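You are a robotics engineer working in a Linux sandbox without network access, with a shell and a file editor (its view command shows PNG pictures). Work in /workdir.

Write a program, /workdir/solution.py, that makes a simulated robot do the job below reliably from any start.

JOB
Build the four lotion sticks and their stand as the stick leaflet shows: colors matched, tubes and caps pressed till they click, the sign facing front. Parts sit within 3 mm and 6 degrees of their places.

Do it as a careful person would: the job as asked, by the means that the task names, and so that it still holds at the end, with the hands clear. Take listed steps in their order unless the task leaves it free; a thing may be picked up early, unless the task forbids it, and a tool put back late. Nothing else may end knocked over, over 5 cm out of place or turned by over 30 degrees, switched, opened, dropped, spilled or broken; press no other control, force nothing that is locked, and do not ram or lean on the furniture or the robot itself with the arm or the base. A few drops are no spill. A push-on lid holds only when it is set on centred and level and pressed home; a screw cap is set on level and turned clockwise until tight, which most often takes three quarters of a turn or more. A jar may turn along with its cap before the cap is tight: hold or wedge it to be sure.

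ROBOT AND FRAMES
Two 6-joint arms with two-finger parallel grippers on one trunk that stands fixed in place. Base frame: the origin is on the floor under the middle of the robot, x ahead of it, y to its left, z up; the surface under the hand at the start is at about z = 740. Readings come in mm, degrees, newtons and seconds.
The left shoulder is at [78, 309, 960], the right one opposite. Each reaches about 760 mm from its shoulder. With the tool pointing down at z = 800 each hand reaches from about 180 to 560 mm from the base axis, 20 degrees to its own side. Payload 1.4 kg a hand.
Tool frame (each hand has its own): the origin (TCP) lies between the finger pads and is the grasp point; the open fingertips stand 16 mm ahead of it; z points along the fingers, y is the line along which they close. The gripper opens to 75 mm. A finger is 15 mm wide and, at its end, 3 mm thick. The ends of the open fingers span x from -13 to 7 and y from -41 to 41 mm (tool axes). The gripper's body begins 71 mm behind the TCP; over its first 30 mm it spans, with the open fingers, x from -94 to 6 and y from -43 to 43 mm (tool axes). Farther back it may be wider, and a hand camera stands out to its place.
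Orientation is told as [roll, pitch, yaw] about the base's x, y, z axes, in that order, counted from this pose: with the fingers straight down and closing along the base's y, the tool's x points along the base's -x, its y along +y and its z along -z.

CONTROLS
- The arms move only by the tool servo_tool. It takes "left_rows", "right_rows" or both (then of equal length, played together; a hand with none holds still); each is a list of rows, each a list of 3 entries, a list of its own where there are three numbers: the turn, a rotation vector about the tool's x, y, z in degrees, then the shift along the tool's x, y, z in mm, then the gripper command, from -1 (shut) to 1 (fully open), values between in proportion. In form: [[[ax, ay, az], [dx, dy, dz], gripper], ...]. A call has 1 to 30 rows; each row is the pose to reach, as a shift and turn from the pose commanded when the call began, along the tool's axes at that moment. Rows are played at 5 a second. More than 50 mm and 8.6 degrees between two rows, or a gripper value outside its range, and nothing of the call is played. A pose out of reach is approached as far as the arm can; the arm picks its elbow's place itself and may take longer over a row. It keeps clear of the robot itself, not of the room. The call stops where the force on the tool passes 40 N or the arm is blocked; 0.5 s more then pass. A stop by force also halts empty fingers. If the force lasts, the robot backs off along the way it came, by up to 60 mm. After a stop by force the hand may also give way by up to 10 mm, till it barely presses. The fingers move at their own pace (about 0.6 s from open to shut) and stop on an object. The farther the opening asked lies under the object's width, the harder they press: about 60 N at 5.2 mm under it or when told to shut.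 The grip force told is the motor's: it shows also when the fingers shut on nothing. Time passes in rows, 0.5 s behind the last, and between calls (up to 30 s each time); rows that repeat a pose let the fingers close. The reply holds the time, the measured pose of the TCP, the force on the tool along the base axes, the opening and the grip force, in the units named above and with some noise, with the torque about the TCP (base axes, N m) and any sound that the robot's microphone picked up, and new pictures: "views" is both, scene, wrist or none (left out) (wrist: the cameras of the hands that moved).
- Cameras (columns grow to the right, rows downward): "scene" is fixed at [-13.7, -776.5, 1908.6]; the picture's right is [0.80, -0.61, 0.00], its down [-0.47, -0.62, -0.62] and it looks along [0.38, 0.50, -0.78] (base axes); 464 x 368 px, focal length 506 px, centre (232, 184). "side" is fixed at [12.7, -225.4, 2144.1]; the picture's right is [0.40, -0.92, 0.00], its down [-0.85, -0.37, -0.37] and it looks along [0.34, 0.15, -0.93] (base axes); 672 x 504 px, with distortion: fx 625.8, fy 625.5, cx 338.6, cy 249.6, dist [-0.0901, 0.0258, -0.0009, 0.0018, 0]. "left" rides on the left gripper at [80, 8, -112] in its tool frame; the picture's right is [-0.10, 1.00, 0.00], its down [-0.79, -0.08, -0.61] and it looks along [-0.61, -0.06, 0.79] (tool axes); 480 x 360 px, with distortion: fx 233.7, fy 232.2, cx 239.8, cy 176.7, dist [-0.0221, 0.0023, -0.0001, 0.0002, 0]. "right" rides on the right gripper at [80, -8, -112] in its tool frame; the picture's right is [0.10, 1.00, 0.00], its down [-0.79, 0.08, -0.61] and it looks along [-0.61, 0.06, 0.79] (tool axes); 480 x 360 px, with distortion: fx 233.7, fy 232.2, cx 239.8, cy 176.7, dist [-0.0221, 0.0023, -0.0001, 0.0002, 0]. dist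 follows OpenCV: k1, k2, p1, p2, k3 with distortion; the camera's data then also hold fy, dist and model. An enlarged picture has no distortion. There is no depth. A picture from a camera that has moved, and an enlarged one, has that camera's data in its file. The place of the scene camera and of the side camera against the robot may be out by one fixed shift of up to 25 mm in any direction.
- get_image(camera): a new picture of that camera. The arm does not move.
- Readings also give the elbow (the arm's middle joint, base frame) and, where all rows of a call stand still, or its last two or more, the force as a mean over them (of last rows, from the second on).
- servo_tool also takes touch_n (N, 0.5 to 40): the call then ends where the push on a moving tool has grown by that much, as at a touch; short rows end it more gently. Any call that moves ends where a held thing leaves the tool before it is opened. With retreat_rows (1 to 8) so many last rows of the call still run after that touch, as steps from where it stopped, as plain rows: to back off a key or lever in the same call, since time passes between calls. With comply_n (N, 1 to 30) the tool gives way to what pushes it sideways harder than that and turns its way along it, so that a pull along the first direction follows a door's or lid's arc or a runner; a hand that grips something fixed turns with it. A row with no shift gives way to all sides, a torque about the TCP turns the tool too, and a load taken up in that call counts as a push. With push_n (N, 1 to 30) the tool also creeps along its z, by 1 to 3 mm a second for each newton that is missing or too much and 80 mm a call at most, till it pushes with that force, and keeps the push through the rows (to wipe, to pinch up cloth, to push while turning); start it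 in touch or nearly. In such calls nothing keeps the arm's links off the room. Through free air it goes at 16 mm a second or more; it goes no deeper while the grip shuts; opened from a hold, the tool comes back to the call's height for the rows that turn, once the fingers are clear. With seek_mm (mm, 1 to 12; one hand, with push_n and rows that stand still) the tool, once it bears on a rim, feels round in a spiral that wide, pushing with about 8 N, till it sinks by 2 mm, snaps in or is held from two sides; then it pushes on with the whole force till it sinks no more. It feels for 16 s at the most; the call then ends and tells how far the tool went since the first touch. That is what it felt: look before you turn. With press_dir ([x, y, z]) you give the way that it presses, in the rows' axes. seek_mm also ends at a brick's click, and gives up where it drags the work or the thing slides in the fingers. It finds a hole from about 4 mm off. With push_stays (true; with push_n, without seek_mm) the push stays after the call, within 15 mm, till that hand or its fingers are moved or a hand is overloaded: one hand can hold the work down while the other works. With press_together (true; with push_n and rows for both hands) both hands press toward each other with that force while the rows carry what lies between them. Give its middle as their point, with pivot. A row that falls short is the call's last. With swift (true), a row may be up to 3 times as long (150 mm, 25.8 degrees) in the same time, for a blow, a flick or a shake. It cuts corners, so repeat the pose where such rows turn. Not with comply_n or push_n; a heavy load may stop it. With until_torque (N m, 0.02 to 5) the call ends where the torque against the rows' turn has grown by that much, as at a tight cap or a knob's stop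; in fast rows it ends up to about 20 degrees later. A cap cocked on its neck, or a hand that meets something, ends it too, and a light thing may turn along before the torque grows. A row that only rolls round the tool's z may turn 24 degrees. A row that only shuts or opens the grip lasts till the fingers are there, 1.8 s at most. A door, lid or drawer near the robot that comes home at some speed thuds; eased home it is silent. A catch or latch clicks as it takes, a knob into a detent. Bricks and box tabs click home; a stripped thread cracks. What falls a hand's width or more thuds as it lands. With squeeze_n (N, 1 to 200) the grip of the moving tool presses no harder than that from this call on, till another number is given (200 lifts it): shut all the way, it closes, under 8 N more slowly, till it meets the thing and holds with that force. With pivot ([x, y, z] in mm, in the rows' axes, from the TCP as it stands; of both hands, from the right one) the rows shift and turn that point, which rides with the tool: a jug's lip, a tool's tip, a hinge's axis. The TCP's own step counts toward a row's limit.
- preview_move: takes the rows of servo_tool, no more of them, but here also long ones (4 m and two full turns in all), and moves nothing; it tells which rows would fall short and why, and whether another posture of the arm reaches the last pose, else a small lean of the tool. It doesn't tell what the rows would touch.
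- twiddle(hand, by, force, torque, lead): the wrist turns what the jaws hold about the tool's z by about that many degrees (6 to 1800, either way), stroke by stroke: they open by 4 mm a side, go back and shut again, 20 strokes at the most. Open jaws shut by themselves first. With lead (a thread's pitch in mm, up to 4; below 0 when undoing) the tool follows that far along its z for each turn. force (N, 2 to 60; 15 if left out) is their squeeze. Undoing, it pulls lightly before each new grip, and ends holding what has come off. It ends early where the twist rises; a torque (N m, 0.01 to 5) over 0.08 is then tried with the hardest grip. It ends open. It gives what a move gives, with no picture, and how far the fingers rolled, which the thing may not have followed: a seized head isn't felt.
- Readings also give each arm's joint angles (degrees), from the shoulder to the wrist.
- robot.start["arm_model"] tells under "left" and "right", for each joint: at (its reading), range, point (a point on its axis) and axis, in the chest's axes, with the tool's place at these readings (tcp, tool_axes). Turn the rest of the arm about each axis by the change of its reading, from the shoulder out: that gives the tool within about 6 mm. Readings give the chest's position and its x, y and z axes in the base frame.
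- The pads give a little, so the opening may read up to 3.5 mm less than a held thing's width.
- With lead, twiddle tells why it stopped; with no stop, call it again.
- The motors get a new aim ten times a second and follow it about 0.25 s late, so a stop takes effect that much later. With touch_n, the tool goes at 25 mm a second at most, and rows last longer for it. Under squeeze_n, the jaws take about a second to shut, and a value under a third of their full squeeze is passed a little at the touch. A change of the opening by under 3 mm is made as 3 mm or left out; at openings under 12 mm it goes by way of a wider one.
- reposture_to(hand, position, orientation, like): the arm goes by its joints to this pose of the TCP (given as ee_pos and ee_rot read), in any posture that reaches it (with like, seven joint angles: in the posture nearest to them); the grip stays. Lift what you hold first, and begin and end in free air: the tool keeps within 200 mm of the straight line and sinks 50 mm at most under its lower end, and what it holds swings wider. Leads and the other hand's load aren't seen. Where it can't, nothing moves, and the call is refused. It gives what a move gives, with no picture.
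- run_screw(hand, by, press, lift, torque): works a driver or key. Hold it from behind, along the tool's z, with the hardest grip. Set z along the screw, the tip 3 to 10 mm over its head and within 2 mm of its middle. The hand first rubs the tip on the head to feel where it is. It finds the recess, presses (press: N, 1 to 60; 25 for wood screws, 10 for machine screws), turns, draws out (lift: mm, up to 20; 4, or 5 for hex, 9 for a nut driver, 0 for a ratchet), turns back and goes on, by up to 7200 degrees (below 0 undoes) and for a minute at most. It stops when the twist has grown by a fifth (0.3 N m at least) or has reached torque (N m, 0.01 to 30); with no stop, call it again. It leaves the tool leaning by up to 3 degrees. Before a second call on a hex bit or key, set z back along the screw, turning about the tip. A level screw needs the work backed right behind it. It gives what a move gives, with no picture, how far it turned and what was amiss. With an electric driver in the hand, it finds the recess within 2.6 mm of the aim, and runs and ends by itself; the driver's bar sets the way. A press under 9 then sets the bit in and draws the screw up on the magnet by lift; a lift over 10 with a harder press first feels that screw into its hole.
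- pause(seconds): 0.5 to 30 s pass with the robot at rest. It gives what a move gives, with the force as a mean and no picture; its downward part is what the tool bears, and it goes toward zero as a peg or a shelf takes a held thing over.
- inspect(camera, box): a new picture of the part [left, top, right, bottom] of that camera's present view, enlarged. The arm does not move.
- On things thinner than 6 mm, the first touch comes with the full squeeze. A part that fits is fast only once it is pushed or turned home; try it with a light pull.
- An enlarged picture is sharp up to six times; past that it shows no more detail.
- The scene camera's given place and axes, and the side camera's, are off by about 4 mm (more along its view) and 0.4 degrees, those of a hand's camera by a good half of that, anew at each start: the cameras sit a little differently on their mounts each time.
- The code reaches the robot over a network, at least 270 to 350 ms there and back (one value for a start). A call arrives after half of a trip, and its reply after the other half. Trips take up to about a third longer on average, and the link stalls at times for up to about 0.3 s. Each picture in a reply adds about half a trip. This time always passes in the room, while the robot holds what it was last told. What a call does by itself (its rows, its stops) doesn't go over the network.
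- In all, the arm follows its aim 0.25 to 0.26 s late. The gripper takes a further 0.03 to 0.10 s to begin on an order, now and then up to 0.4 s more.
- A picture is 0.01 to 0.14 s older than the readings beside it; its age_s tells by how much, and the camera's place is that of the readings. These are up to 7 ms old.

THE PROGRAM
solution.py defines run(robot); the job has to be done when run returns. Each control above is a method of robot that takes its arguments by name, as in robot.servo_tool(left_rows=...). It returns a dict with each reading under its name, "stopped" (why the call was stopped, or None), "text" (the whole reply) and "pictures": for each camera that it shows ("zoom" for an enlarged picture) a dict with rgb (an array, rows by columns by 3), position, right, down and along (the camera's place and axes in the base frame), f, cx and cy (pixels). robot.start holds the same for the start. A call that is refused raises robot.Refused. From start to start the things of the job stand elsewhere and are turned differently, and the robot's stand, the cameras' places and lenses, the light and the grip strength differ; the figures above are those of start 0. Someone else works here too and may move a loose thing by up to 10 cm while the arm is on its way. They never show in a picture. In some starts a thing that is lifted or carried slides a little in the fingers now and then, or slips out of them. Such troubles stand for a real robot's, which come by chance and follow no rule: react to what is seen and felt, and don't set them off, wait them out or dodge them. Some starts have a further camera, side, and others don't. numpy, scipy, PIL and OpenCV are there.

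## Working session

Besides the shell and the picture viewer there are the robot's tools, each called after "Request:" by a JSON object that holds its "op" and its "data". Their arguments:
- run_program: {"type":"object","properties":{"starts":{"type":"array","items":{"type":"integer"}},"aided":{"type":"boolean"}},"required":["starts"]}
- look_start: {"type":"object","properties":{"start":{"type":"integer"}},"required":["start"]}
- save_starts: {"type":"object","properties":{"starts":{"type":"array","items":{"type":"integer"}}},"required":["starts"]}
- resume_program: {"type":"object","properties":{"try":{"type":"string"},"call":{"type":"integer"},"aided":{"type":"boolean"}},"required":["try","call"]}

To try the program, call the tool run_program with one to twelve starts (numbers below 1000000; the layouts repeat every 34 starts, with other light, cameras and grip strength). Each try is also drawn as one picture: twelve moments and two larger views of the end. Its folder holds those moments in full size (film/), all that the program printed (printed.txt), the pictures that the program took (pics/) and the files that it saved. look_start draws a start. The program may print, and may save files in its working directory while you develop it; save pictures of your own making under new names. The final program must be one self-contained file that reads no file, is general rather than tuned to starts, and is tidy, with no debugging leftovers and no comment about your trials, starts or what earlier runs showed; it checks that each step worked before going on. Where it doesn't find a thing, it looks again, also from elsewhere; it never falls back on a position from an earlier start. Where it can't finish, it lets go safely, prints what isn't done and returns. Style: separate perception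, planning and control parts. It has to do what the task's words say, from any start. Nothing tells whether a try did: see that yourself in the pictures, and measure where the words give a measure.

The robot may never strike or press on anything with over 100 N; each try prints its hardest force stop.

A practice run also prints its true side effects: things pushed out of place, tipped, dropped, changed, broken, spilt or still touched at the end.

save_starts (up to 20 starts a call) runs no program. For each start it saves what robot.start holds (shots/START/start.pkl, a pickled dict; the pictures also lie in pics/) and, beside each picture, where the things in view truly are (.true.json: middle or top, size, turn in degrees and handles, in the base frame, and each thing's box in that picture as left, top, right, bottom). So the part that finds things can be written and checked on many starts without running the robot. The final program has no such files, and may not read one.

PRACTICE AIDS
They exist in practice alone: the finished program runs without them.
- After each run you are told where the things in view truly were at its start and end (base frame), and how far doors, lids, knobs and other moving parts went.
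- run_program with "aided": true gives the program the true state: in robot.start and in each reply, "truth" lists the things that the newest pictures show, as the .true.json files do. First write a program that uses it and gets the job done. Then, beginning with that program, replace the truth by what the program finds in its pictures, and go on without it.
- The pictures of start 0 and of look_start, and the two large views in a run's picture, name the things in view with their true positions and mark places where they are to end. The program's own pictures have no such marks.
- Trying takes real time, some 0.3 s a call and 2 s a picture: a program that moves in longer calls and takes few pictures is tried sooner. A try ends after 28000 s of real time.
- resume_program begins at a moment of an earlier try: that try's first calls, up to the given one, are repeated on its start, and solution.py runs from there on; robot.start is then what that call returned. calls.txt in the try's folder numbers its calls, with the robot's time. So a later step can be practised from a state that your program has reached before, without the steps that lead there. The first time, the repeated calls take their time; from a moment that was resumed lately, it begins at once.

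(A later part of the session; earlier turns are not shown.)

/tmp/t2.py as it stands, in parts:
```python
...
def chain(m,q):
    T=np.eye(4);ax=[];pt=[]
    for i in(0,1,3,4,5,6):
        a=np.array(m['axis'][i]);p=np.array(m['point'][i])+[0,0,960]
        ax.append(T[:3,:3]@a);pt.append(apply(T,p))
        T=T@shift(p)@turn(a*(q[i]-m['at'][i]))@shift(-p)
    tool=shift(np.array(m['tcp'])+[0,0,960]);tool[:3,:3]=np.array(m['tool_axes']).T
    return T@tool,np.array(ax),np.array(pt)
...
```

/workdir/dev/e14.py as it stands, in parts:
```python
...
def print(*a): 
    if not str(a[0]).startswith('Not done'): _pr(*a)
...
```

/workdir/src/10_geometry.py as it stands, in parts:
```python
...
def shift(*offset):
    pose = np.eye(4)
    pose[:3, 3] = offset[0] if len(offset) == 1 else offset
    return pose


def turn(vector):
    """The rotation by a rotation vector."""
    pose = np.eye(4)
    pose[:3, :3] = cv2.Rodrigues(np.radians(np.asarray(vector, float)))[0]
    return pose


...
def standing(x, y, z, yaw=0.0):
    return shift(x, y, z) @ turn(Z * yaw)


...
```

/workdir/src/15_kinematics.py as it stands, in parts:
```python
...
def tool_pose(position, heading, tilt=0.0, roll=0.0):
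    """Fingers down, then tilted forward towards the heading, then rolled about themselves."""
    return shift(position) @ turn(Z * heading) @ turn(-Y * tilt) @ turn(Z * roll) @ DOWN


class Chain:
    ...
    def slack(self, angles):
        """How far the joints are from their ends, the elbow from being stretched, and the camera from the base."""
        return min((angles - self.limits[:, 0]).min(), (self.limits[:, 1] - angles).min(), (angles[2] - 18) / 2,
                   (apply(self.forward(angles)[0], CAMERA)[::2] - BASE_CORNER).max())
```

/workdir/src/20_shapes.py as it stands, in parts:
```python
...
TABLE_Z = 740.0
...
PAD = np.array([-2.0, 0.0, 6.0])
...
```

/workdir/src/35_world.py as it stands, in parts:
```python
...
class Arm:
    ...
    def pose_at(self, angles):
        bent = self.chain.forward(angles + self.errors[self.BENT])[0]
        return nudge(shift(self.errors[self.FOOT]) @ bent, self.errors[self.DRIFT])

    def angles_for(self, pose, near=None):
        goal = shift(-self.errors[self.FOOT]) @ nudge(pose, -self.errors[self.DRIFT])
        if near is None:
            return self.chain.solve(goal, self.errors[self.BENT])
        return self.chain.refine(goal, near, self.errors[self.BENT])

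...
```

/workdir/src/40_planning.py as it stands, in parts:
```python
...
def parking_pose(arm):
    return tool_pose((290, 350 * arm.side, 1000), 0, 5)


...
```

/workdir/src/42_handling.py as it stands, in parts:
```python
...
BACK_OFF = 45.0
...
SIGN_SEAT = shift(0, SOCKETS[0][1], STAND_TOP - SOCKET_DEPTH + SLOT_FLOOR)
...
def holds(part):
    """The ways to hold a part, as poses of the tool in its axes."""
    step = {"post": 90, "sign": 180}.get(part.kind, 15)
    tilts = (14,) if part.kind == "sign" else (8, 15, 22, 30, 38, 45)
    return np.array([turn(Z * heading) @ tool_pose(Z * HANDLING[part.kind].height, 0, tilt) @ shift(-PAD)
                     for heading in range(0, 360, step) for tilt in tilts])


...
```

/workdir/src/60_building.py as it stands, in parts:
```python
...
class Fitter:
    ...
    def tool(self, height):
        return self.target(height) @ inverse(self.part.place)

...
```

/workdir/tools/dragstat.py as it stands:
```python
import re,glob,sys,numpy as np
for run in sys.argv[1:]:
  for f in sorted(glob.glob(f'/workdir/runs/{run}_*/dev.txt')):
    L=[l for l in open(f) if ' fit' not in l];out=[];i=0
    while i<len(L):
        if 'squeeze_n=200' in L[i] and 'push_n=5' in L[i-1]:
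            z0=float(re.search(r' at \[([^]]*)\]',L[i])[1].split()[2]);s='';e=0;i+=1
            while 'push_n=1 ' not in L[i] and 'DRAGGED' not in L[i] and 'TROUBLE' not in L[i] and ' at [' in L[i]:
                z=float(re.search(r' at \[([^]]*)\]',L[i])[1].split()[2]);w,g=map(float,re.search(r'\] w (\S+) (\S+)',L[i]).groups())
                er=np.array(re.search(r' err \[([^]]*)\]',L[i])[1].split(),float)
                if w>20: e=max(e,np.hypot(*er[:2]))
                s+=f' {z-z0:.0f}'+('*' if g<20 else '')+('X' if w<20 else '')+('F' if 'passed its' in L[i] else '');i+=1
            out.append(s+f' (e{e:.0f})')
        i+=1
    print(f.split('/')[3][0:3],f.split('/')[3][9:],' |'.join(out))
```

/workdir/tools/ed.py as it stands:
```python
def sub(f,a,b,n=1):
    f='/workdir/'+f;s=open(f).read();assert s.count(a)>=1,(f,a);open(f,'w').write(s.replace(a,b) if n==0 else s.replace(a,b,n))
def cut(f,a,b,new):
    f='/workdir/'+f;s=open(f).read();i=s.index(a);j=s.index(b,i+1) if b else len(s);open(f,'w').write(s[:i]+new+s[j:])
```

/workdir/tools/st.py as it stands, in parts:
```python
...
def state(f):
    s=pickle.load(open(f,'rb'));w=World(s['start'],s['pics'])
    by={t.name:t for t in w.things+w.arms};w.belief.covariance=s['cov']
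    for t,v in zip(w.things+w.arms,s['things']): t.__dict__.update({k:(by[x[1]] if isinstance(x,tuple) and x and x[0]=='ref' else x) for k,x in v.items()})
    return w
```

```bash
cd /workdir && cat src/60_building.py
```

```text
# ======================================================================================
# Control 3: setting a held part into its seat
# ======================================================================================

HOVER = 2.5
PROBE = 3.5
AIM = 0.9
ASKEW = 5.0


class Fitter:
    """Feels a part into its seat: aim by eye just above the mouth, dip a little, see whether it went in."""

    def __init__(self, scout, part, seat):
        self.scout, self.driver, self.world = scout, scout.driver, scout.world
        self.part, self.seat, self.arm, self.handling = part, seat, part.carrier, HANDLING[part.kind]
        self.bases = bases_of(self.world, part)
        self.eyes = [self.arm]

    def target(self, height=0.0):
        return shift(Z * height) @ true_seat(self.world, self.part, self.seat)

    def tool(self, height):
        return self.target(height) @ inverse(self.part.place)

    def offset(self):
        return offset(self.part, self.target())

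    def foot(self, height):
        """Points of the part's foot when it is so high above its seat."""
        skin = self.part.shape.skin
        return apply(self.target(height), skin[(skin[:, 2] < 3) & (abs(skin[:, 0]) > abs(skin[:, 0]).max() - 35)])

    def look(self, touched=False):
        """Measures the part and what it goes into; returns what was seen."""
        stand = self.world.stand
        self.part.loosen(np.multiply(CARRIED, 1.0 if touched else 0.3))
        if touched:
            stand.loosen(TOUCHED)
        for base in self.bases:
            base.put(stand.pose @ home(self.world, base), UPRIGHT if base.kind == "post" else SEATED, stand)
            base.loosen(np.multiply(ROCKED, touched))
        things = [self.part] + (self.bases or [stand])
        points = np.vstack([thing.skin for thing in [self.part] + self.bases] + [self.foot(self.handling.mouth)])
        seen = []
        for arm in self.eyes:
            seen += self.scout.look(arm, things, points, 12, sure=seen)
        return seen

    def watch(self):
        """Looks again as the part goes down; one that goes askew has caught on its seat and mustn't be let go."""
        seen = self.look(touched=True)
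        if self.offset()[0] > ASKEW or (self.part.kind == "sign" and self.part not in seen):
            raise Failed(f"the {self.part.name} has caught on its seat")

    def carry(self):
        """Carries the part over the stand; returns what is seen from there."""
        self.driver.park(self.world.other(self.arm))
        self.driver.travel(self.arm, self.tool(self.handling.clear + 18))
        self.part.loosen(CARRIED)
        return self.scout.look(self.arm, [self.world.stand]) + self.look()

    def come(self):
        """Brings the part to just above its seat."""
        driver, stand, handling = self.driver, self.world.stand, self.handling
        if stand not in self.carry():
            if not self.scout.confirm(stand):
                stand.lose()
                raise Failed("the stand isn't where it was")
            self.carry()
        if self.part.kind == "sign":
            self.add_eye()
        if handling.clear > handling.mouth:
            driver.line(self.arm, self.tool(handling.clear + 6), rest=1)
            self.look()
            driver.line(self.arm, self.tool(handling.mouth + 10), pace=8, rest=1)

    def add_eye(self):
        """Brings the other hand's camera to watch from the side."""
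        other, mouth = self.world.other(self.arm), self.handling.mouth
        points = np.vstack([self.foot(mouth + height) for height in (-8 if self.bases else 1, 3, 12)])
        if self.scout.go_to_see(other, points, [self.part] + self.bases, points.mean(0) - self.arm.camera[:3, 3]):
            self.eyes = [other, self.arm]
            self.scout.look(other, [self.world.stand])
            self.look()

    def aim(self):
        gain = 1.0
        for landing in range(8):
            step = difference(self.tool(self.handling.mouth + HOVER), self.arm.pose)
            self.driver.land(self.arm, nudge(self.arm.pose, gain * step))
            self.look()
            beside = self.offset()[0]
            if beside < AIM * (1 + 0.1 * landing):
                break
            gain = 1.0 if beside > 2 or landing == 0 else 0.6

    def dip(self):
        """Lowers the part a little into the mouth; False if it stays on the rim or slips off beside it."""
        depth = self.handling.mouth - PROBE
        for _ in range(2):
            self.driver.line(self.arm, shift(Z * min(depth - self.offset()[1], -1)) @ self.arm.pose, pace=1.4)
            self.look(touched=True)
            beside, above = self.offset()
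            if not depth + 1 < above < self.handling.mouth - 1:
                break
        return above < depth + 1.5 and beside < 2

    def enter(self):
        for attempt in range(8):
            if len(self.eyes) == 1 and (attempt >= 2 or self.part.kind in ("cap", "post", "sign")):
                self.add_eye()
            self.aim()
            if self.dip():
                return
            self.driver.line(self.arm, shift(Z * (self.handling.mouth + 8 - self.offset()[1])) @ self.arm.pose, pace=3)
            self.look(touched=True)
        raise Failed(f"the {self.part.name} doesn't go in")

    def lower(self):
        """Guides the part down inside its seat, as far as it goes freely."""
        above, lowest = self.offset()[1], self.handling.short + 2
        while above > lowest + 5:
            self.driver.line(self.arm, self.tool(max(above - 14, lowest)), pace=3)
            self.watch()
            before, above = above, self.offset()[1]
            if before - above < 2:
                break

    def centre(self):
        """Evens out a part just above its seat, where it may lean on what guides it."""
        for _ in range(5):
            if self.offset()[0] < AIM:
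                break
            self.driver.line(self.arm, self.tool(2.5), pace=2, rest=1)
            self.watch()

    def press(self):
        """Pushes the part home, harder and harder till it clicks or is seen to be down."""
        driver, handling = self.driver, self.handling
        for force in (4, 10, 15, 20, 25, 30, 30) if handling.snaps else (4, 6, 9):
            if force > 4 or not handling.short:
                aside = 0.7 * (self.target()[:2, 3] - self.part.pose[:2, 3])
                driver.push(self.arm, force, 7, aside, **({} if handling.snaps else {"comply_n": 2}))
            if not handling.snaps:
                self.watch()
            if driver.heard_click() if handling.snaps else self.offset()[1] < 3 + 2 * handling.short:
                return
        raise Failed(f"the {self.part.name} doesn't go home")

    def fit(self):
        self.come()
        self.driver.sounds.clear()
        self.enter()
        self.lower()
        if self.part.kind == "sign":
            self.centre()
        self.press()
        self.driver.relax(self.arm)


# ======================================================================================
# Control 4: the job
# ======================================================================================

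TRIES = 5
TRAY_LEEWAY = 48.0


class Builder:
    def __init__(self, driver):
        self.driver, self.world, self.scout = driver, driver.world, Scout(driver)
        self.leeway = TRAY_LEEWAY

    def approach(self, arm, thing, hold, opening):
        """Brings the open fingers to a pose in a thing's axes."""
        driver = self.driver
        driver.park(self.world.other(arm))
        driver.travel(arm, thing.pose @ hold @ shift(0, 0, -BACK_OFF), opening)
        for back in (BACK_OFF, 22):
            if back < BACK_OFF:
                driver.line(arm, thing.pose @ hold @ shift(0, 0, -back), rest=1)
            if thing not in self.scout.look(arm, [thing]):
                thing.lose()
                raise Failed(f"the {thing.name} isn't where it was")
        if not reaches(arm, thing.pose @ hold, slack=2):
            raise NoWay(f"the {thing.name} is farther away than it seemed")
        driver.line(arm, thing.pose @ hold @ shift(0, 0, -6))
        driver.line(arm, thing.pose @ hold)
        driver.settle(arm, thing.pose @ hold, 0.8)

    def drag_stand(self):
        """Slides the stand towards the work place as far as one grip takes it, bearing most of its weight."""
        driver, stand = self.driver, self.world.stand
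        self.scout.locate(stand)
        arm, pinch, path = plan_drag(self.world)
        self.approach(arm, stand, pinch, PINCH_OPENING)
        driver.push(arm, 5, 9)
        driver.grip(arm, 0, squeeze_n=200)
        pinch = inverse(stand.pose) @ arm.pose
        driver.haul(arm, [shift(Z * 4.5) @ pose @ pinch for pose in [stand.pose] + path])
        driver.relax(arm)
        pose = arm.pose @ inverse(pinch)
        stand.put(standing(*pose[:2, 3], TABLE_Z, yaw_of(pose)), SLID_ALONG if arm.opening > 20 else SPOTTED)
        driver.grip(arm, PINCH_OPENING - 8)
        driver.line(arm, shift(Z * 60) @ arm.pose, rest=1)
        if not self.scout.confirm(stand, [arm]):
            stand.lose()
            raise Failed("the stand didn't follow the hand")

    def take(self, part, plan):
        """Grips and lifts a part, unless the hand holds it already."""
        if plan.pick is None:
            return
        driver, arm, handling = self.driver, plan.arm, HANDLING[part.kind]
        self.approach(arm, part, plan.pick @ plan.hold, handling.width + 22)
        way, start = drawn_in(arm, part, plan.hold, self.leeway) if part.kind == "sign" else (0, None)
        driver.grip(arm, 0, squeeze_n=12)
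        if not -3.5 < arm.opening - handling.width < (20 if part.kind == "sign" else 2):
            part.loosen(NUDGED if part.carrier else SHIFTED)
            raise Failed(f"the fingers missed the {part.name}")
        part.put(arm.pose @ between_pads(inverse(arm.pose) @ part.pose @ plan.pick, plan.hold), GRIPPED, arm)
        arm.held = part
        if part.kind == "sign":
            self.leeway -= way
            self.draw_in(arm, start)
        else:
            driver.grip(arm, 0, squeeze_n=handling.squeeze)
        driver.line(arm, shift(Z * LIFT) @ arm.pose, pace=8, rest=1)
        driver.grip(arm, 0, squeeze_n=handling.squeeze)
        if -3.5 < arm.opening - handling.width < 2 and self.scout.confirm(part, [arm]):
            return
        if part.kind != "sign":
            driver.line(arm, shift(-Z * LIFT) @ arm.pose, pace=8)
            driver.relax(arm)
            self.release(arm, part.pose, SHIFTED)
        raise Failed(f"the fingers took the {part.name} badly")

    def draw_in(self, arm, tool):
        """Draws the sign to where it can be lifted; a full grip would wedge it in its racks."""
        for _ in range(3):
            self.driver.line(arm, tool, pace=5, rest=1)
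            self.driver.grip(arm, 0, squeeze_n=HANDLING["sign"].squeeze / 2)
            if reaches(arm, shift(Z * LIFT) @ arm.pose, slack=-5):
                break

    def release(self, arm, pose, spread, carrier=None):
        """Lets go of a part, which then settles at about this pose, and backs off."""
        driver, part = self.driver, arm.held
        part.put(pose, spread, carrier)
        arm.held = None
        driver.grip(arm, HANDLING[part.kind].width + 10, squeeze_n=200)
        driver.line(arm, arm.pose @ shift(0, 0, -BACK_OFF), rest=1)

    def set_aside(self, part):
        """Sets a part down on the bare table, from where it can be taken anew."""
        driver, plan = self.driver, plan_transfer(self.world, part, free_spots(self.world))
        if plan is None:
            if not part.carrier:
                part.lose()
            raise Failed(f"no hand can move the {part.name}")
        arm = plan.arm
        self.take(part, plan)
        driver.park(self.world.other(arm))
        driver.travel(arm, shift(Z * LIFT) @ plan.end @ inverse(part.place))
        part.loosen(CARRIED)
        self.scout.look(arm, [part])
        driver.line(arm, shift(Z * 8) @ plan.end @ inverse(part.place), pace=8, rest=1)
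        driver.push(arm, 3, 10)
        driver.relax(arm)
        self.release(arm, standing(*part.pose[:2, 3], TABLE_Z, yaw_of(part.pose)), SHIFTED)
        if not self.scout.confirm(part, [arm]):
            part.lose()

    def assemble(self, part, plan):
        """Takes a part, sets it into a seat and checks that it sits there."""
        scout, stand = self.scout, self.world.stand
        seat = inverse(stand.pose) @ plan.end
        self.take(part, plan)
        fitter = Fitter(scout, part, seat)
        fitter.fit()
        part.built = HANDLING[part.kind].snaps
        self.release(plan.arm, fitter.target(), SEATED, stand)
        eyes = [arm for arm in fitter.eyes if part.kind != "sign" or arm is not plan.arm]
        if scout.confirm(part, eyes, lambda: sits_right(part, stand.pose @ seat)):
            if part.kind == "post":
                scout.find_slot(plan.arm, part)
            part.built = part.kind != "post" or abs(difference(home(self.world, part), part.place)[5]) < 6
        elif not part.built:
            if not scout.confirm(part):
                part.lose()
            raise Failed(f"the {part.name} isn't in its seat")

    def place(self, part):
        """Brings a part to its place, or else makes that possible."""
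        world, stand = self.world, self.world.stand
        self.scout.locate(stand)
        self.scout.locate(part)
        plan = plan_transfer(world, part, [(cost, stand.pose @ seat) for cost, seat in seats_for(world, part)])
        if plan:
            self.assemble(part, plan)
        elif part.carrier in world.arms or at_work_place(stand):
            self.set_aside(part)
        else:
            self.drag_stand()

    def recover(self):
        """Gets both hands into free air."""
        for arm in self.world.arms:
            try:
                if not arm.held and self.driver.asked[arm.name] == 0:
                    self.driver.grip(arm, min(arm.opening + 15, WIDEST), squeeze_n=200)
                lift = raised(arm, arm.angles, min(arm.pose[2, 3] + 70, 990))
                if lift:
                    self.driver.follow(arm, lift, 10, rest=1)
                if arm.held:
                    arm.held.loosen(SLID)
                    self.scout.look(arm, [arm.held])
            except Failed as trouble:
                print(trouble)

    def persist(self, done, step):
        """Repeats a step till it is done."""
        for _ in range(TRIES):
            if done():
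                break
            try:
                step()
            except (Failed, self.driver.robot.Refused) as trouble:
                print(trouble)
                self.recover()

    def empty_hands(self):
        for arm in self.world.arms:
            self.persist(lambda: not arm.held, lambda: self.set_aside(arm.held))

    def build(self):
        """Goes through the leaflet's steps; a part that resists is tried again after the others of its kind."""
        world = self.world
        self.scout.balance_colours()
        self.scout.survey()
        self.persist(lambda: world.stand.known and at_work_place(world.stand), self.drag_stand)
        for parts in world.parts.values():
            for part in parts * 2:
                self.persist(lambda: part.built, lambda: self.place(part))
                self.empty_hands()
            if not all(part.built for part in parts):
                return

    def finish(self):
        for arm in self.world.arms:
            self.persist(lambda: is_parked(arm), lambda: self.driver.park(arm))


def between_pads(grasp, hold):
    """A part's pose in the tool's axes once the closing pads have centred and squared it."""
    planned = inverse(hold)
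    pad = apply(hold, PAD)
    moved = (apply(grasp, pad) - PAD) * (1, 0, 1)
    return shift(moved) @ nudge(planned, np.r_[0, 0, 0, 0, difference(grasp, planned)[4], 0], PAD)


def run(robot):
    builder = Builder(Driver(robot))
    try:
        builder.build()
    except (Failed, robot.Refused) as trouble:
        print(trouble)
    builder.finish()
    left = [part.name for parts in builder.world.parts.values() for part in parts if not part.built]
    print("Not done: " + ", ".join(left) if left else "All parts are in place.")
```

```bash
cd /workdir && cat src/40_planning.py && cat tools/feas.py
```

```text
# ======================================================================================
# Planning 1: ways through free air
# ======================================================================================


class Failed(Exception):
    """A step didn't work."""


class NoWay(Failed):
    """A hand can't get to a pose."""


def gap_between(first, second):
    """About the distance between two bodies, each a (shape, pose)."""
    relative = inverse(first[1]) @ second[1]
    apart = length(apply(relative, second[0].middle) - first[0].middle) - first[0].radius - second[0].radius
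    if apart > 30:
        return apart
    gaps = [30.0]
    for shape, points in ((first[0], apply(relative, second[0].skin)),
                          (second[0], apply(inverse(relative), first[0].skin))):
        near = points[np.linalg.norm(points - shape.middle, axis=1) < shape.radius + 30]
        gaps += [shape.gap(near).min()] if len(near) else []
    return min(gaps)


TABLE = Shape().block((-200, -900, 0), (900, 900, TABLE_Z))
BASE = Shape().block((-200, -460, 700), (160, 460, 830))
LEAFLETS = Shape().solid([(x, y, z) for x, z in ((700, TABLE_Z), (790, 1100), (900, TABLE_Z)) for y in (-900, 900)])
MAST = np.array([-60.0, 0.0])


def clearance(world, arm, tool, opening, ignore=(), loaded=False):
    """The least gap that a hand, if `loaded` with what it holds, would leave to anything."""
    own = [(hand_shape(round(opening)), tool), (CAMERA_ARM, tool)]
    points = apply(tool, np.vstack([shape.skin for shape, _ in own]))
    own += [(arm.held.shape, tool @ arm.held.place)] if loaded and arm.held else []
    others = [(thing.shape, thing.pose) for thing in world.known() if thing not in ignore and thing is not arm.held]
    if world.other(arm) not in ignore:
        others += [world.other(arm).hand, (CAMERA_ARM, world.other(arm).pose)]
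    return min([gap_between(a, b) for a in own for b in others] + [world.wall - points[:, 1].max()]
               + [shape.gap(points).min() for shape in (TABLE, BASE, LEAFLETS)])


def elbow_room(world, arm, angles):
    """About the gap that an arm would leave to the other arm, its own shoulder, the wall and the mast."""
    other, links = world.other(arm), arm.chain.bones(angles)
    bones = np.vstack(links)
    return min(cdist(bones, np.vstack(other.chain.bones(other.angles))).min() - 120,
               cdist(links[0], links[2]).min() - 72,
               world.wall - bones[:, 1].max() - 35,
               cdist(bones[:, :2], [MAST]).min() - 130)


def straight(arm, goal, angles):
    """Joint angles along a straight line of the tool, or None where it leaves the arm's reach."""
    start = arm.pose_at(angles)
    step = difference(goal, start)
    count = int(max(length(step[:3]) / 20, length(step[3:]) / 6)) + 1
    path = []
    for k in range(1, count + 1):
        angles = arm.angles_for(nudge(start, step * k / count), angles)
        if angles is None:
            return None
        path.append(angles)
    return path


def swing(start, end):
    return list(np.linspace(start, end, int(abs(end - start).max() / 4) + 2)[1:])


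def raised(arm, angles, height):
    """Joint angles that lift the tool to a height, drawing it in where the arm can't reach otherwise."""
    tool = arm.pose_at(angles)
    if tool[2, 3] >= height:
        return []
    inward = unit((arm.chain.foot - tool[:3, 3]) * (1, 1, 0))
    for back in (0, 20, 40, 70, 110):
        path = straight(arm, shift(Z * (height - tool[2, 3]) + back * inward) @ tool, angles)
        if path and arm.chain.slack(path[-1]) > 1:
            return path
    return None


def routes(world, arm, goal, opening):
    """Paths of joint angles that take the hand to a pose through free air: up, across as low as may be, and down."""
    end = arm.angles_for(goal)
    if end is None:
        return
    ends = [(tool[:3, 3], clearance(world, arm, tool, opening, loaded=True)) for tool in (arm.pose, goal)]
    room = min([20] + [elbow_room(world, arm, angles) - 2 for angles in (arm.angles, end)])

    def free(angles):
        tool = arm.pose_at(angles)
        wanted = min([18] + [gap - 2 + 0.15 * length((tool[:3, 3] - place)[:2]) for place, gap in ends])
        return (lean(tool) > 80 and elbow_room(world, arm, angles) > room
                and clearance(world, arm, tool, opening, loaded=True) > wanted)

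    ramps = []
    for height in (0, 850, 880, 920, 960, 1000, 1040, 1080):
        up, down = raised(arm, arm.angles, height), raised(arm, end, height)
        if up is not None and down is not None and (up or down or not height) and all(map(free, up + down)):
            ramps.append(([arm.angles] + up, down[::-1] + [end]))
    detours = np.random.default_rng(0).normal(size=(100, 6)) * np.linspace(0, 1, 100)[:, None] * (20, 30, 35, 25, 15, 15)
    for detour, (up, down) in itertools.product(detours, ramps):
        middle = np.clip((up[-1] + down[0]) / 2 + detour, *(arm.chain.limits + (1, -1)).T)
        across = swing(up[-1], middle) + swing(middle, down[0])
        if all(map(free, across[2::4] + across)):
            yield up[1:] + across + down[1:]


def parking_pose(arm):
    return tool_pose((290, 350 * arm.side, 1000), 0, 5)


def is_parked(arm):
    return length(difference(parking_pose(arm), arm.pose)) < 40


def reaches(arm, *poses, slack=4.0):
    angles = None
    for pose in poses:
        angles = arm.angles_for(pose, angles)
        if angles is None or arm.chain.slack(angles) < slack:
            return False
    return True


def awkwardness(arm, tools):
    """How far tool poses are from the one that presses best: tilted 15 degrees away from the arm's foot."""
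    outward = unit((tools[..., :3, 3] - arm.chain.foot) * (1, 1, 0))
    easy = outward * np.sin(np.radians(15)) - Z * np.cos(np.radians(15))
    tilt = np.arccos(np.clip((tools[..., :3, 2] * easy).sum(-1), -1, 1))
    roll = np.arccos(np.clip((tools[..., :3, 1] * cross(Z, outward)).sum(-1), -1, 1))
    return np.degrees(tilt + 0.15 * roll) + 0.05 * np.linalg.norm(tools[..., :3, 3] - arm.chain.foot, axis=-1)


def vantages(world, arm, points, but=(), across=None):
    """Poses, best first, from which a hand's camera sees points past its own fingers.

    The things `but` may hide the points; a line of sight at right angles to `across` is preferred.
    """
    middle, sight = points.mean(0), unit(np.array([-0.27, 0.0, 1.0]))
    heading = bearing(middle - arm.chain.foot)
    tools = np.array([tool_pose(middle, heading + by, tilt) @ shift(-sight * distance - arm.mount[:3, 3])
                      for by in range(-75, 76, 15) for tilt in (10, 25, 38, 50, 60) for distance in (250, 300, 350, 400)])
    eyes = (tools @ arm.mount)[:, :3, 3]
    costs = 0.3 * awkwardness(arm, tools) + 0.15 * np.linalg.norm(eyes - middle, axis=1)
    if across is not None:
        costs += 40 * (unit((middle - eyes)[:, :2]) @ unit(across[:2])) ** 2
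    bodies = [(thing.shape, thing.pose) for thing in world.known() if thing not in but and thing.kind != "tray"]
    bodies += [world.other(arm).hand, (CAMERA_ARM, world.other(arm).pose), (BASE, np.eye(4))]
    points, backs = points[::1 + len(points) // 40], [(shape, inverse(pose)) for shape, pose in bodies]
    for k, eye in enumerate(eyes):
        hidden = [shape.hides(apply(back, points), apply(back, eye), 1.0)
                  for shape, back in backs + [(hand_shape(round(WIDEST)), inverse(tools[k]))]]
        hidden += [~arm.lens.shows(arm.lens.pixels(apply(inverse(tools[k] @ arm.mount), points)), 20)]
        costs[k] += 100 * np.any(hidden, axis=0).mean()
    return (tool for tool in tools[np.argsort(costs)]
            if reaches(arm, tool) and elbow_room(world, arm, arm.angles_for(tool)) > 40
            and clearance(world, arm, tool, WIDEST) > 22)
"""feas.py RUNDIR.. : is there a plan for every part at the corners of the work place's tolerance?"""
import sys;sys.path.insert(0,'/workdir/tools')
from st import *
from multiprocessing import Pool
import os
KINDS=os.environ.get('KINDS','dial tube refill cap post sign').split();RAD=float(os.environ.get('RAD',20));YAW=float(os.environ.get('YAW',8))
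def job(a):
    run,kind=a;st=dict(dial='stand',tube='blue_dial',refill='blue_tube',cap='blue_refill',post='blue_cap',sign='second_post')[kind]
    w=state(f'/workdir/runs/{run}/{st}.state');out=[]
    for arm in w.arms: arm.angles=arm.angles_for(parking_pose(arm));arm.pose=arm.pose_at(arm.angles)
    for ang in range(0,360,45):
      for dy in (-YAW,YAW):
        d=RAD*np.array([np.cos(np.radians(ang)),np.sin(np.radians(ang))])
        w.stand.place=standing(*(WORK_PLACE[:2,3]+d),w.stand.place[2,3],-90+dy)
        for k,part in enumerate(w.parts[kind]):
            if k not in (0,len(w.parts[kind])-1) or not part.known: continue
            p=plan_transfer(w,part,[(c,w.stand.pose@s) for c,s in seats_for(w,part)])
            if p is None: out.append(f'{k}:{ang}/{dy:+.0f}')
            elif kind=='post':
                seat=inverse(w.stand.pose)@p.end
                if abs(difference(home(w,part),seat)[5])>6:
                    old=part.place;part.carrier,part.place=w.stand,seat
                    for n in range(2):
                        p=plan_transfer(w,part,[(c,w.stand.pose@s) for c,s in seats_for(w,part)])
                        if p is None or abs(difference(home(w,part),inverse(w.stand.pose)@p.end)[5])<6: break
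                        part.place=inverse(w.stand.pose)@p.end
                    else: p=None
                    if p is None: out.append(f'{k}turn:{ang}/{dy:+.0f}')
                    part.carrier,part.place=None,old
    return run,kind,out
if __name__=='__main__':
    with Pool(os.cpu_count()) as P:
        for run,kind,out in P.imap(job,[(r,k) for r in sys.argv[1:] for k in KINDS]):
            if out: print(run,kind,len(out),*out[:12])
```

```bash
cd /workdir && cat tools/st.py && cat > /tmp/signmap.py <<'E'
import sys;sys.path.insert(0,'/workdir/tools')
from st import *
w=state('/workdir/runs/062_start141/second_post.state')
for arm in w.arms: arm.angles=arm.angles_for(parking_pose(arm));arm.pose=arm.pose_at(arm.angles)
sign=w.parts['sign'][0]
def sl(arm,tool):
    ang=None;out=[]
    for p in (tool,tool@shift(0,0,-BACK_OFF),shift(Z*93)@tool):
        ang=arm.angles_for(p,ang)
        if ang is None: return -9
        out.append(arm.chain.slack(ang))
    return min(out)
for tilt in (14,18):
  for dyaw in (-8,-4,0,4,8):
    print('tilt',tilt,'dyaw',dyaw,end=' | ')
    for dx,dy in ((0,0),(20,0),(0,20),(-20,0),(0,-20),(14,14)):
        S=standing(295+dx,-15+dy,TABLE_Z,-90+dyaw)@SIGN_SEAT
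        r=[]
        for arm in w.arms:
            r.append(max(sl(arm,S@turn(Z*h)@tool_pose(Z*52,0,tilt)@shift(-PAD)) for h in (0,180)))
        print(f'{r[0]:4.0f}/{r[1]:4.0f}',end='  ')
    print()
E
python /tmp/signmap.py; python tools/dragstat.py 062 060 2>&1 | tail -30
```

```text
"""offline: load a saved state -> world"""
import sys,pickle,numpy as np
sys.path.insert(0,'/workdir/tools')
from lib import *
g=load('99');globals().update(g);np.set_printoptions(precision=1,suppress=True,linewidth=200)
def state(f):
    s=pickle.load(open(f,'rb'));w=World(s['start'],s['pics'])
    by={t.name:t for t in w.things+w.arms};w.belief.covariance=s['cov']
    for t,v in zip(w.things+w.arms,s['things']): t.__dict__.update({k:(by[x[1]] if isinstance(x,tuple) and x and x[0]=='ref' else x) for k,x in v.items()})
    return w
tilt 14 dyaw -8 |   10/  11     7/   8    11/   9    12/  13     7/  12     9/   8  
tilt 14 dyaw -4 |   11/  10     8/   7    12/   8    13/  12     9/  11    10/   7  
tilt 14 dyaw 0 |   12/   9     9/   6    13/   7    14/  11    10/  10    11/   6  
tilt 14 dyaw 4 |   13/   8    10/   5    14/   6    15/  10    11/   9    12/   4  
tilt 14 dyaw 8 |   14/   7    11/   4    15/   5    16/   9    12/   8    13/   3  
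tilt 18 dyaw -8 |   14/  16    11/  14    15/  15    16/  17    12/  16    13/  13  
tilt 18 dyaw -4 |   15/  15    13/  12    17/  13    18/  16    14/  15    15/  12  
tilt 18 dyaw 0 |   17/  13    14/  11    18/  12    19/  15    15/  14    16/  11  
tilt 18 dyaw 4 |   18/  12    16/   9    19/  11    20/  14    17/  13    17/   9  
tilt 18 dyaw 8 |   19/  11    17/   8    20/   9    21/  13    18/  11    18/   8  
062 140  1 3 5 6 7 6 6 (e13)
062 141  3 5 6 7 8 8 8 7 7 (e12)
062 142  2 4 5 5 5 (e15)
062 143  2 3 5 7 6 5 6 (e12)
062 144  3 5 7 8 10 8 8 (e21)
062 155  3 4 5 6 7 7 7 7 7 (e21)
060 120  3 6X (e11) | 3 6 6 7 8 7 7 6 (e21)
060 121  2 4 5 8 8 9 8 7 (e14)
060 136  0 2 5 5 5 6 6 6 6 (e11)
060 137  2 4 6 6 5 6 6 7 7 6 (e20)
060 138  2 4 6 7 8 9 8 8 (e20)
060 139  2 4 8 7 6 6 6 (e25) | 1 2 4 (e3)
```

```bash
cd /workdir && cat src/50_control.py src/55_looking.py
```

```text
# ======================================================================================
# Control 1: moving the arms
# ======================================================================================

ROW_MM, ROW_DEGREES = 42.0, 7.5
SWERVE = np.array([0.45, 0, 0, 0, 0.6, 0.8])


def downward(arm, force):
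    """The options of a move that presses straight down."""
    return {"push_n": force, "press_dir": (-arm.pose[2, :3]).tolist()}


class Driver:
    """Moves the arms and takes pictures."""

    def __init__(self, robot):
        self.robot = robot
        pictures = {name: robot.get_image(camera=name)["pictures"][name] for name in ("left", "right")}
        self.world = World(robot.start, pictures)
        self.asked = {arm.name: WIDEST for arm in self.world.arms}
        self.sounds = []

    def call(self, name, **arguments):
        reply = getattr(self.robot, name)(**arguments)
        for arm in self.world.arms:
            if f"{arm.name}_ee_pos" in reply:
                arm.read(reply)
        self.sounds += [line for line in reply["text"].splitlines() if line.startswith("heard")]
        for arm in self.world.arms:
            part = arm.held
            if part and (arm.opening < HANDLING[part.kind].width / 2
                         or f"{arm.name} hand): the held thing left" in (reply.get("stopped") or "")):
                part.lose()
                arm.held = None
                raise Failed(f"the {part.name} isn't in the fingers")
        return reply

    def heard_click(self):
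        return any(word in sound for sound in self.sounds for word in ("snap", "click"))

    def rows(self, arm, readings):
        """Poses, as the arm would read them, as the argument of a move."""
        back, grip = inverse(arm.reading), 2 * self.asked[arm.name] / WIDEST - 1
        return {f"{arm.name}_rows": [[turn_of(back @ pose).tolist(), (back @ pose)[:3, 3].tolist(), grip]
                                     for pose in readings]}

    def play(self, arm, readings, **options):
        return self.call("servo_tool", **self.rows(arm, readings), **options)

    def allows(self, arm, path):
        """Whether the robot finds a path of joint angles clear of itself."""
        readings = [arm.chain.forward(angles)[0] for angles in path[::-(1 + len(path) // 30)][::-1]]
        return "would meet" not in self.robot.preview_move(**self.rows(arm, readings))["text"]

    def follow(self, arm, path, pace=ROW_MM, rest=0, **options):
        """Moves through joint angles at `pace` mm a row; False if the move was stopped."""
        knots = np.array([arm.angles] + list(path))
        poses = [arm.chain.forward(angles)[0] for angles in knots]
        steps = [difference(b, a) for a, b in zip(poses, poses[1:])]
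        cost = np.cumsum([0] + [max(length(s[:3]) / pace, length(s[3:]) / ROW_DEGREES, 1e-6) for s in steps])
        marks = np.linspace(0, cost[-1], int(cost[-1]) + 2)[1:]
        rows = [arm.chain.forward(angles)[0] for angles in np.transpose([np.interp(marks, cost, k) for k in knots.T])]
        rows += rows[-1:] * rest
        while rows:
            first, rows = rows[:29], rows[29:]
            if self.play(arm, first, **options)["stopped"]:
                return False
        return True

    def travel(self, arm, goal, opening=None):
        """Goes to a pose through free air."""
        if opening is not None:
            self.asked[arm.name] = opening
        paths = itertools.islice(routes(self.world, arm, goal, max(arm.opening, self.asked[arm.name])), 12)
        path = next((path for path in paths if self.allows(arm, path)), None)
        if path is None:
            raise NoWay(f"the {arm.name} hand has no free way to {np.round(goal[:3, 3])}")
        arrived = self.follow(arm, path, 32 if arm.held else ROW_MM, rest=1)
        if not arrived or length(difference(goal, arm.pose)) > 25:
            raise NoWay(f"the {arm.name} hand was stopped on its way")

    def park(self, arm, first=True):
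        """Takes a hand out of the way; the other one goes before it if it is shut in."""
        try:
            if not is_parked(arm):
                self.travel(arm, parking_pose(arm))
        except NoWay:
            if not first:
                raise
            self.park(self.world.other(arm), False)
            self.park(arm, False)

    def line(self, arm, *goals, pace=15.0, **options):
        """Goes straight through poses; False if the move was stopped."""
        path = [arm.angles]
        for goal in goals:
            leg = straight(arm, goal, path[-1])
            if leg is None:
                raise NoWay(f"the {arm.name} hand can't reach {np.round(goal[:3, 3])}")
            path += leg
        return self.follow(arm, path[1:], pace, **options)

    def settle(self, arm, goal, within, at=PAD):
        """Corrects what friction and sag have left of the way to a pose, as it shows at a point of the tool."""
        for _ in range(4):
            miss = apply(goal, at) - apply(arm.pose, at)
            if length(miss[:2]) < within and abs(miss[2]) < 1.2 and length(difference(goal, arm.pose)[3:]) < 1.0:
                break
            self.line(arm, goal)

    def haul(self, arm, goals):
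        """Drags a load through poses for as long as it stays in the fingers.

        The soft arm trails behind its command; making up for all of that at once would make it overshoot.
        """
        aim = arm.pose
        for leg in [goals[k:k + 3] for k in range(0, len(goals), 3)] + [goals[-1:]] * 2:
            lag, aim = difference(arm.pose, aim) * (0.8, 0.8, 0.4, 0.4, 0.4, 0.8), leg[-1]
            if arm.opening < 20 or not self.line(arm, *(nudge(goal, lag) for goal in leg), pace=10):
                break

    def land(self, arm, goal, height=8.0):
        """Comes down on a pose slowly, each joint always from the same side, so that friction acts alike."""
        way = difference(shift(Z * height) @ goal, arm.pose)
        if length(way[:3]) > 25 or length(way[3:]) > 5:
            self.line(arm, shift(Z * height) @ goal, pace=8)
        end = arm.angles_for(goal, arm.angles)
        top = arm.angles_for(shift(Z * height) @ goal, arm.angles)
        if end is None or top is None:
            raise NoWay(f"the {arm.name} hand can't reach {np.round(goal[:3, 3])}")
        rows = [arm.chain.forward(end + (top - end) * down + SWERVE * aside)[0]
                for down, aside in zip((1, 1, 0.83, 0.66, 0.5, 0.33, 0.16, 0), (0.5, 1, 0.75, 0.5, 0.25, 0, 0, 0))]
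        return not self.play(arm, rows)["stopped"]

    def grip(self, arm, opening, **options):
        self.asked[arm.name] = opening
        self.play(arm, [arm.reading] * 2, **options)

    def push(self, arm, force, rows, aside=(0, 0), **options):
        """Creeps down till the tool pushes with a force."""
        self.play(arm, [shift(*aside, 0) @ arm.reading] * rows, **downward(arm, force), **options)

    def relax(self, arm):
        """Takes the strain out of the soft arm, so that it won't spring when it lets go."""
        self.push(arm, 1, 5, comply_n=1)

    def picture(self, arm, points=None, margin=8.0):
        """A picture of a hand's camera, enlarged so that it just holds the points."""
        if points is None:
            return View(self.call("get_image", camera=arm.name)["pictures"][arm.name], arm.gain)
        seen = apply(inverse(arm.camera), points)
        pixels, size = arm.lens.pixels(seen), arm.lens.size
        extra = margin * arm.lens.focal[0] / max(seen[:, 2].min(), 50)
        low, high = np.clip(pixels.min(0) - extra, 0, size), np.clip(pixels.max(0) + extra, 0, size)
        half = size / 2 * np.clip(((high - low) / size).max(), 1 / 6, 1)
        middle = np.clip((low + high) / 2, half, size - half)
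        box = [int(round(value)) for value in (*(middle - half), *(middle + half))]
        return View(self.call("inspect", camera=arm.name, box=box)["pictures"]["zoom"], arm.gain)


# ======================================================================================
# Control 2: looking for things
# ======================================================================================


def on_table(point, margin):
    return 150 - margin < point[0] < 700 + margin and -680 - margin < point[1] < 560 + margin


def white_balance(arm, view):
    """The gains that give the mat in front of the robot its usual colour."""
    spots = [(x, y, TABLE_Z) for x in range(190, 380, 8) for y in range(-500, 460, 8)]
    spots = apply(inverse(arm.camera), spots)
    eye = arm.mount[:3, 3]
    free = view.shows(view.pixels(spots)) & ~arm.hand[0].hides(apply(arm.mount, spots), eye, 3)
    return np.divide(MATERIALS["mat"][0], np.median(view.sample(view.pixels(spots[free])[None])[0], axis=0) + 1)


def upright_rests(thing):
    yaws = {"stand": range(0, 360, 6), "tray": range(-120, -59, 4), "sign": range(0, 360, 6), "post": range(0, 90, 15)}
    return [standing(0, 0, TABLE_Z if thing.kind in ("stand", "tray") else TRAY_Z, yaw)
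            for yaw in yaws.get(thing.kind, [0 if thing.last_seen is None else yaw_of(thing.last_seen)])]


class Scout:
    """Finds and measures things with the hands' cameras."""

    def __init__(self, driver):
        self.driver, self.world = driver, driver.world

    def look(self, arm, things, points=None, margin=10.0, sure=()):
        """Measures things anew in one enlarged picture of them, or of the points; returns what was seen."""
        view = self.driver.picture(arm, np.vstack([t.skin for t in things]) if points is None else points, margin)
        seen = []
        for thing in things:
            if thing not in seen:
                seen += self.world.measure(arm, view, thing, thing in sure)
        return seen

    def go_to_see(self, arm, points, but=(), across=None):
        """Takes a hand to where its camera sees the points; False if there is no such place."""
        for tool in itertools.islice(vantages(self.world, arm, points, but, across), 8):
            try:
                self.driver.travel(arm, tool, WIDEST)
                return True
            except NoWay:
                continue
        return False

    def free_arms(self, point):
        return sorted((arm for arm in self.world.arms if not arm.held), key=lambda arm: length(arm.chain.foot - point))

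    def confirm(self, thing, eyes=(), test=lambda: True):
        """Whether a thing is about where it is thought to be and passes a test.

        The hands `eyes` look from where they are; if that leaves a doubt, the free ones look from elsewhere.
        """
        if thing in [seen for arm in eyes for seen in self.look(arm, [thing], margin=20)] and test():
            return True
        edgewise = thing.pose[:3, 0] if thing.kind == "sign" else None
        for arm in self.free_arms(thing.middle):
            self.driver.park(self.world.other(arm))
            if (self.go_to_see(arm, thing.skin, [thing], edgewise) and thing in self.look(arm, [thing], margin=20)
                    and test()):
                return True
        return False

    def guesses(self, arm, view, thing, allowed=on_table):
        others = [other for other in self.world.known() if other is not thing and other.kind != "tray"]
        found = search(view, arm.camera, thing.shape, thing.material, upright_rests(thing), allowed,
                       self.world.in_the_way(arm.camera, [thing]),
                       [other.skin for other in others if other.material == thing.material])
        if thing.kind not in ("stand", "tray"):
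            found = [(score, shift(Z * (self.world.floor(pose[:3, 3]) - TRAY_Z)) @ pose) for score, pose in found]
        return [(score, pose) for score, pose in found if thing.kind == "tray"
                or all(gap_between((thing.shape, pose), (other.shape, other.pose)) > -4 for other in others)]

    def best_match(self, arm, view, thing, poses, spread):
        """Puts a thing at the pose that fits a picture best, and returns that match."""
        matches = []
        for pose in poses:
            thing.put(pose, spread)
            matches.append((pose, self.world.match(arm, view, [thing])))
        thing.place, match = max(matches, key=lambda pair: pair[1].fit.support[0] * np.sqrt(pair[1].fit.seen[0]))
        return match

    def find(self, arm, view, thing, allowed=on_table):
        """Looks for a thing in a picture and checks the best guesses in enlarged ones."""
        world, tried = self.world, []
        for score, pose in self.guesses(arm, view, thing, allowed):
            near = apply(pose, thing.shape.middle)
            if score < 0.2 or len(tried) == 3:
                break
            if any(length(near - other) < 20 for other in tried):
                continue
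            tried.append(near)
            close = self.driver.picture(arm, apply(pose, thing.shape.skin), 20)
            guesses = self.guesses(arm, close, thing, lambda point, margin: length((point - near)[:2]) < 30 + margin)
            match = self.best_match(arm, close, thing, [pose] + [guess for _, guess in guesses[:4]], SPOTTED)
            support, seen = match.fit.support[0], match.fit.seen[0]
            if min(support, seen) > 0.6 or (thing.kind == "tray" and support > 0.85 and seen > 0.45):
                if thing.kind == "tray":
                    pose = nudge(thing.pose, match.fit.values[6:])
                    pose = arm.camera @ inverse(nudge(arm.camera, match.fit.values[:6])) @ pose
                    thing.place = standing(*pose[:2, 3], TABLE_Z, yaw_of(pose))
                else:
                    world.accept(match)
                if thing.kind != "post" or self.find_slot(arm, thing):
                    return True
            thing.place = None
        return False

    def find_slot(self, arm, post):
        """Turns a post's model so that its slot is where a picture of its top shows it; False if none does."""
        view = self.driver.picture(arm, post.skin[post.shape.skin[:, 2] > 100], 6)
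        if post not in self.world.measure(arm, view, post):
            return False
        places = [place for _, place in turned(post.place, 90)]
        shades = [slot_shade(view, inverse(arm.camera) @ pose) for _, pose in turned(post.pose, 90)]
        darkest, second = sorted(shades)[:2]
        if darkest < 0.7 * second:
            post.place = places[np.argmin(shades)]
        return darkest < 0.7 * second

    def survey(self):
        """Looks for whatever isn't known from a few high places."""
        world, driver = self.world, self.driver
        for arm, tray in zip(world.arms, world.trays):
            kinds = ("dial", "tube", "post") if arm.side > 0 else ("cap", "refill", "sign")
            wanted = [world.stand, tray] + [part for kind in kinds for part in world.parts[kind]]
            middle = 320 * arm.side - 50
            for place, heading, tilt in (((370, 90 * arm.side - 50, 1020), -15 * arm.side, 14),
                                         ((350, middle, 1030), 0, 10), ((420, middle, 1060), 0, 30),
                                         ((420, middle + 70, 1060), 0, 30), ((420, middle - 70, 1060), 0, 30)):
                driver.travel(arm, tool_pose(place, heading, tilt))
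                view = driver.picture(arm)
                if world.stand.known:
                    world.measure(arm, view, world.stand)
                for thing in wanted:
                    if not thing.known and (thing is world.stand or place[1] * arm.side > 150):
                        self.find(arm, view, thing, lambda p, m: on_table(p, m) and (
                            thing.kind != "tray" or p[1] * arm.side > 0))
                if all(thing.known for thing in wanted):
                    break
            driver.park(arm)
        for tube in world.parts["tube"]:
            if tube.known and world.trays[0].known:
                tube.place = standing(*tube.place[:3, 3], yaw_of(world.trays[0].pose))

    def balance_colours(self):
        for arm in self.world.arms:
            self.driver.travel(arm, tool_pose((300, 300 * arm.side, 1000), 0), WIDEST)
            arm.gain = white_balance(arm, self.driver.picture(arm))

    def locate(self, thing):
        """Finds a thing that isn't known: first from here, then round where it was last seen, then all over."""
        world, driver = self.world, self.driver
        if thing.known:
            return
        hints = [] if thing.last_seen is None else [apply(thing.last_seen, thing.shape.middle)]
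        if any(self.seek(arm, thing) for spot in hints for arm in self.free_arms(spot)[:1]):
            return
        for spot in hints * 2 + [(x, y) for x in (520, 300) for y in (-50, 250, -350)]:
            area = np.array([(spot[0] + x, spot[1] + y, TABLE_Z + 20)
                             for x, y in itertools.product(range(-100, 101, 50), repeat=2)])
            for arm in self.free_arms(area[12]):
                if length((arm.chain.foot - area[12])[:2]) < 720:
                    driver.park(world.other(arm))
                    if self.go_to_see(arm, area, across=area[12] - arm.camera[:3, 3]) and self.seek(arm, thing):
                        return
        raise Failed(f"the {thing.name} is nowhere to be seen")

    def seek(self, arm, thing):
        view = self.driver.picture(arm)
        if self.world.stand.known:
            self.world.measure(arm, view, self.world.stand)
        return self.find(arm, view, thing)
```

```bash
cd /workdir && python - <<'E'
import sys;sys.path.insert(0,'tools')
from ed import *
sub('src/42_handling.py','tilts = (14,) if part.kind','tilts = (14, 19) if part.kind')
E
grep -n "tilts" src/42_handling.py; time KINDS=sign RAD=22 YAW=9 python tools/feas.py 062_start141 062_start140 062_start142 062_start143 062_start144 062_start155 060_start136 060_start137; cat tools/job.sh
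```

```text
101:    tilts = (14, 19) if part.kind == "sign" else (8, 15, 22, 30, 38, 45)
103:                     for heading in range(0, 360, step) for tilt in tilts])
#!/bin/sh
# job.sh [state-file] : full job with logging
cd /workdir; (cat src/[0-9]*.py dev/hooks.py; echo "STATE='${1:+/workdir/runs/$1.state}';KEEP=${KEEP:-True}"; cat dev/job.py $EXTRA) > solution.py; python3 -m py_compile solution.py
real	0m57.347s
user	1m49.888s
sys	0m0.148s
```

```bash
cd /workdir && KEEP=False tools/job.sh 062_start141/second_post && sed -n 830,840p runs/062_start141/calls.txt | cut -c1-160
```

```text
830 1226.2 s inspect
831 1228.6 s servo_tool
832 1230.0 s servo_tool
833 1231.7 s servo_tool
834 1232.0 s inspect
835 1233.1 s inspect
836 1234.0 s inspect
837 1241.9 s servo_tool
838 1244.1 s servo_tool
839 1250.4 s servo_tool
840 1251.7 s servo_tool
```

Request:
{"op": "resume_program", "data": {"try": "062_start141", "call": 836}}

```text
start 141: the program ran to its end; ended at 1343 s after 62 calls; force stops 0; side effects: none; picture: runs/063_start141/film.png
truly, at the start (base frame, mm): counter stand middle [555.0, -49.0, 755.0], turned -95.0 degrees; purple twist dial middle [470.0, 242.0, 772.0], turned -71.0 degrees; purple balm refill middle [491.0, -462.0, 774.0], turned -100.0 degrees; green twist dial middle [426.0, 366.0, 772.0], turned -71.0 degrees; green balm refill middle [514.0, -332.0, 774.0], turned -100.0 degrees; orange twist dial middle [492.0, 180.0, 772.0], turned -71.0 degrees; orange balm refill middle [502.0, -397.0, 774.0], turned -100.0 degrees; blue twist dial middle [448.0, 304.0, 772.0], turned -71.0 degrees; blue balm refill middle [525.0, -267.0, 774.0], turned -100.0 degrees; slotted post middle [602.0, 377.0, 820.0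], turned -71.0 degrees; slotted post middle [636.0, 283.0, 820.0], turned -71.0 degrees; wooden sign middle [602.0, -381.0, 775.0], turned -100.0 degrees; purple tube middle [518.0, 329.0, 771.0], turned -71.0 degrees; purple cap middle [451.0, -254.0, 760.0], turned -100.0 degrees; green tube middle [562.0, 205.0, 771.0], turned -71.0 degrees; green cap middle [428.0, -384.0, 760.0], turned -100.0 degrees
truly, at the end (base frame, mm): counter stand middle [306.0, -14.0, 755.0], turned -84.0 degrees; purple twist dial middle [285.0, 71.0, 790.0], turned -111.0 degrees; purple balm refill middle [285.0, 72.0, 817.0], turned -31.0 degrees; green twist dial middle [292.0, 14.0, 790.0], turned -138.0 degrees; green balm refill middle [291.0, 13.0, 817.0], turned -47.0 degrees; orange twist dial middle [297.0, -44.0, 790.0], turned -109.0 degrees; orange balm refill middle [298.0, -43.0, 817.0], turned -33.0 degrees; blue twist dial middle [304.0, -102.0, 790.0], turned -124.0 degrees; blue balm refill middle [303.0, -102.0, 817.0], turned -62.0 degrees; slotted post middle [351.0, -110.0, 826.0], turned 96.0 degrees; slotted post middle [330.0, 89.0, 826.0], turned -84.0 degrees; wooden sign middle [341.0, -11.0, 881.0], turned -84.0 degrees; purple tube middle [285.0, 71.0, 807.0], turned -84.0 degrees; purple cap middle [285.0, 71.0, 838.0], turned -48.0 degrees; green tube middle [292.0, 14.0, 807.0], turned -84.0 degrees; green cap middle [292.0, 14.0, 838.0], turned -30.0 degrees
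no hand can move the stand
no hand can move the stand
no hand can move the stand
no hand can move the stand
no hand can move the stand
All parts are in place.
898 calls 1343s cpu 31
```

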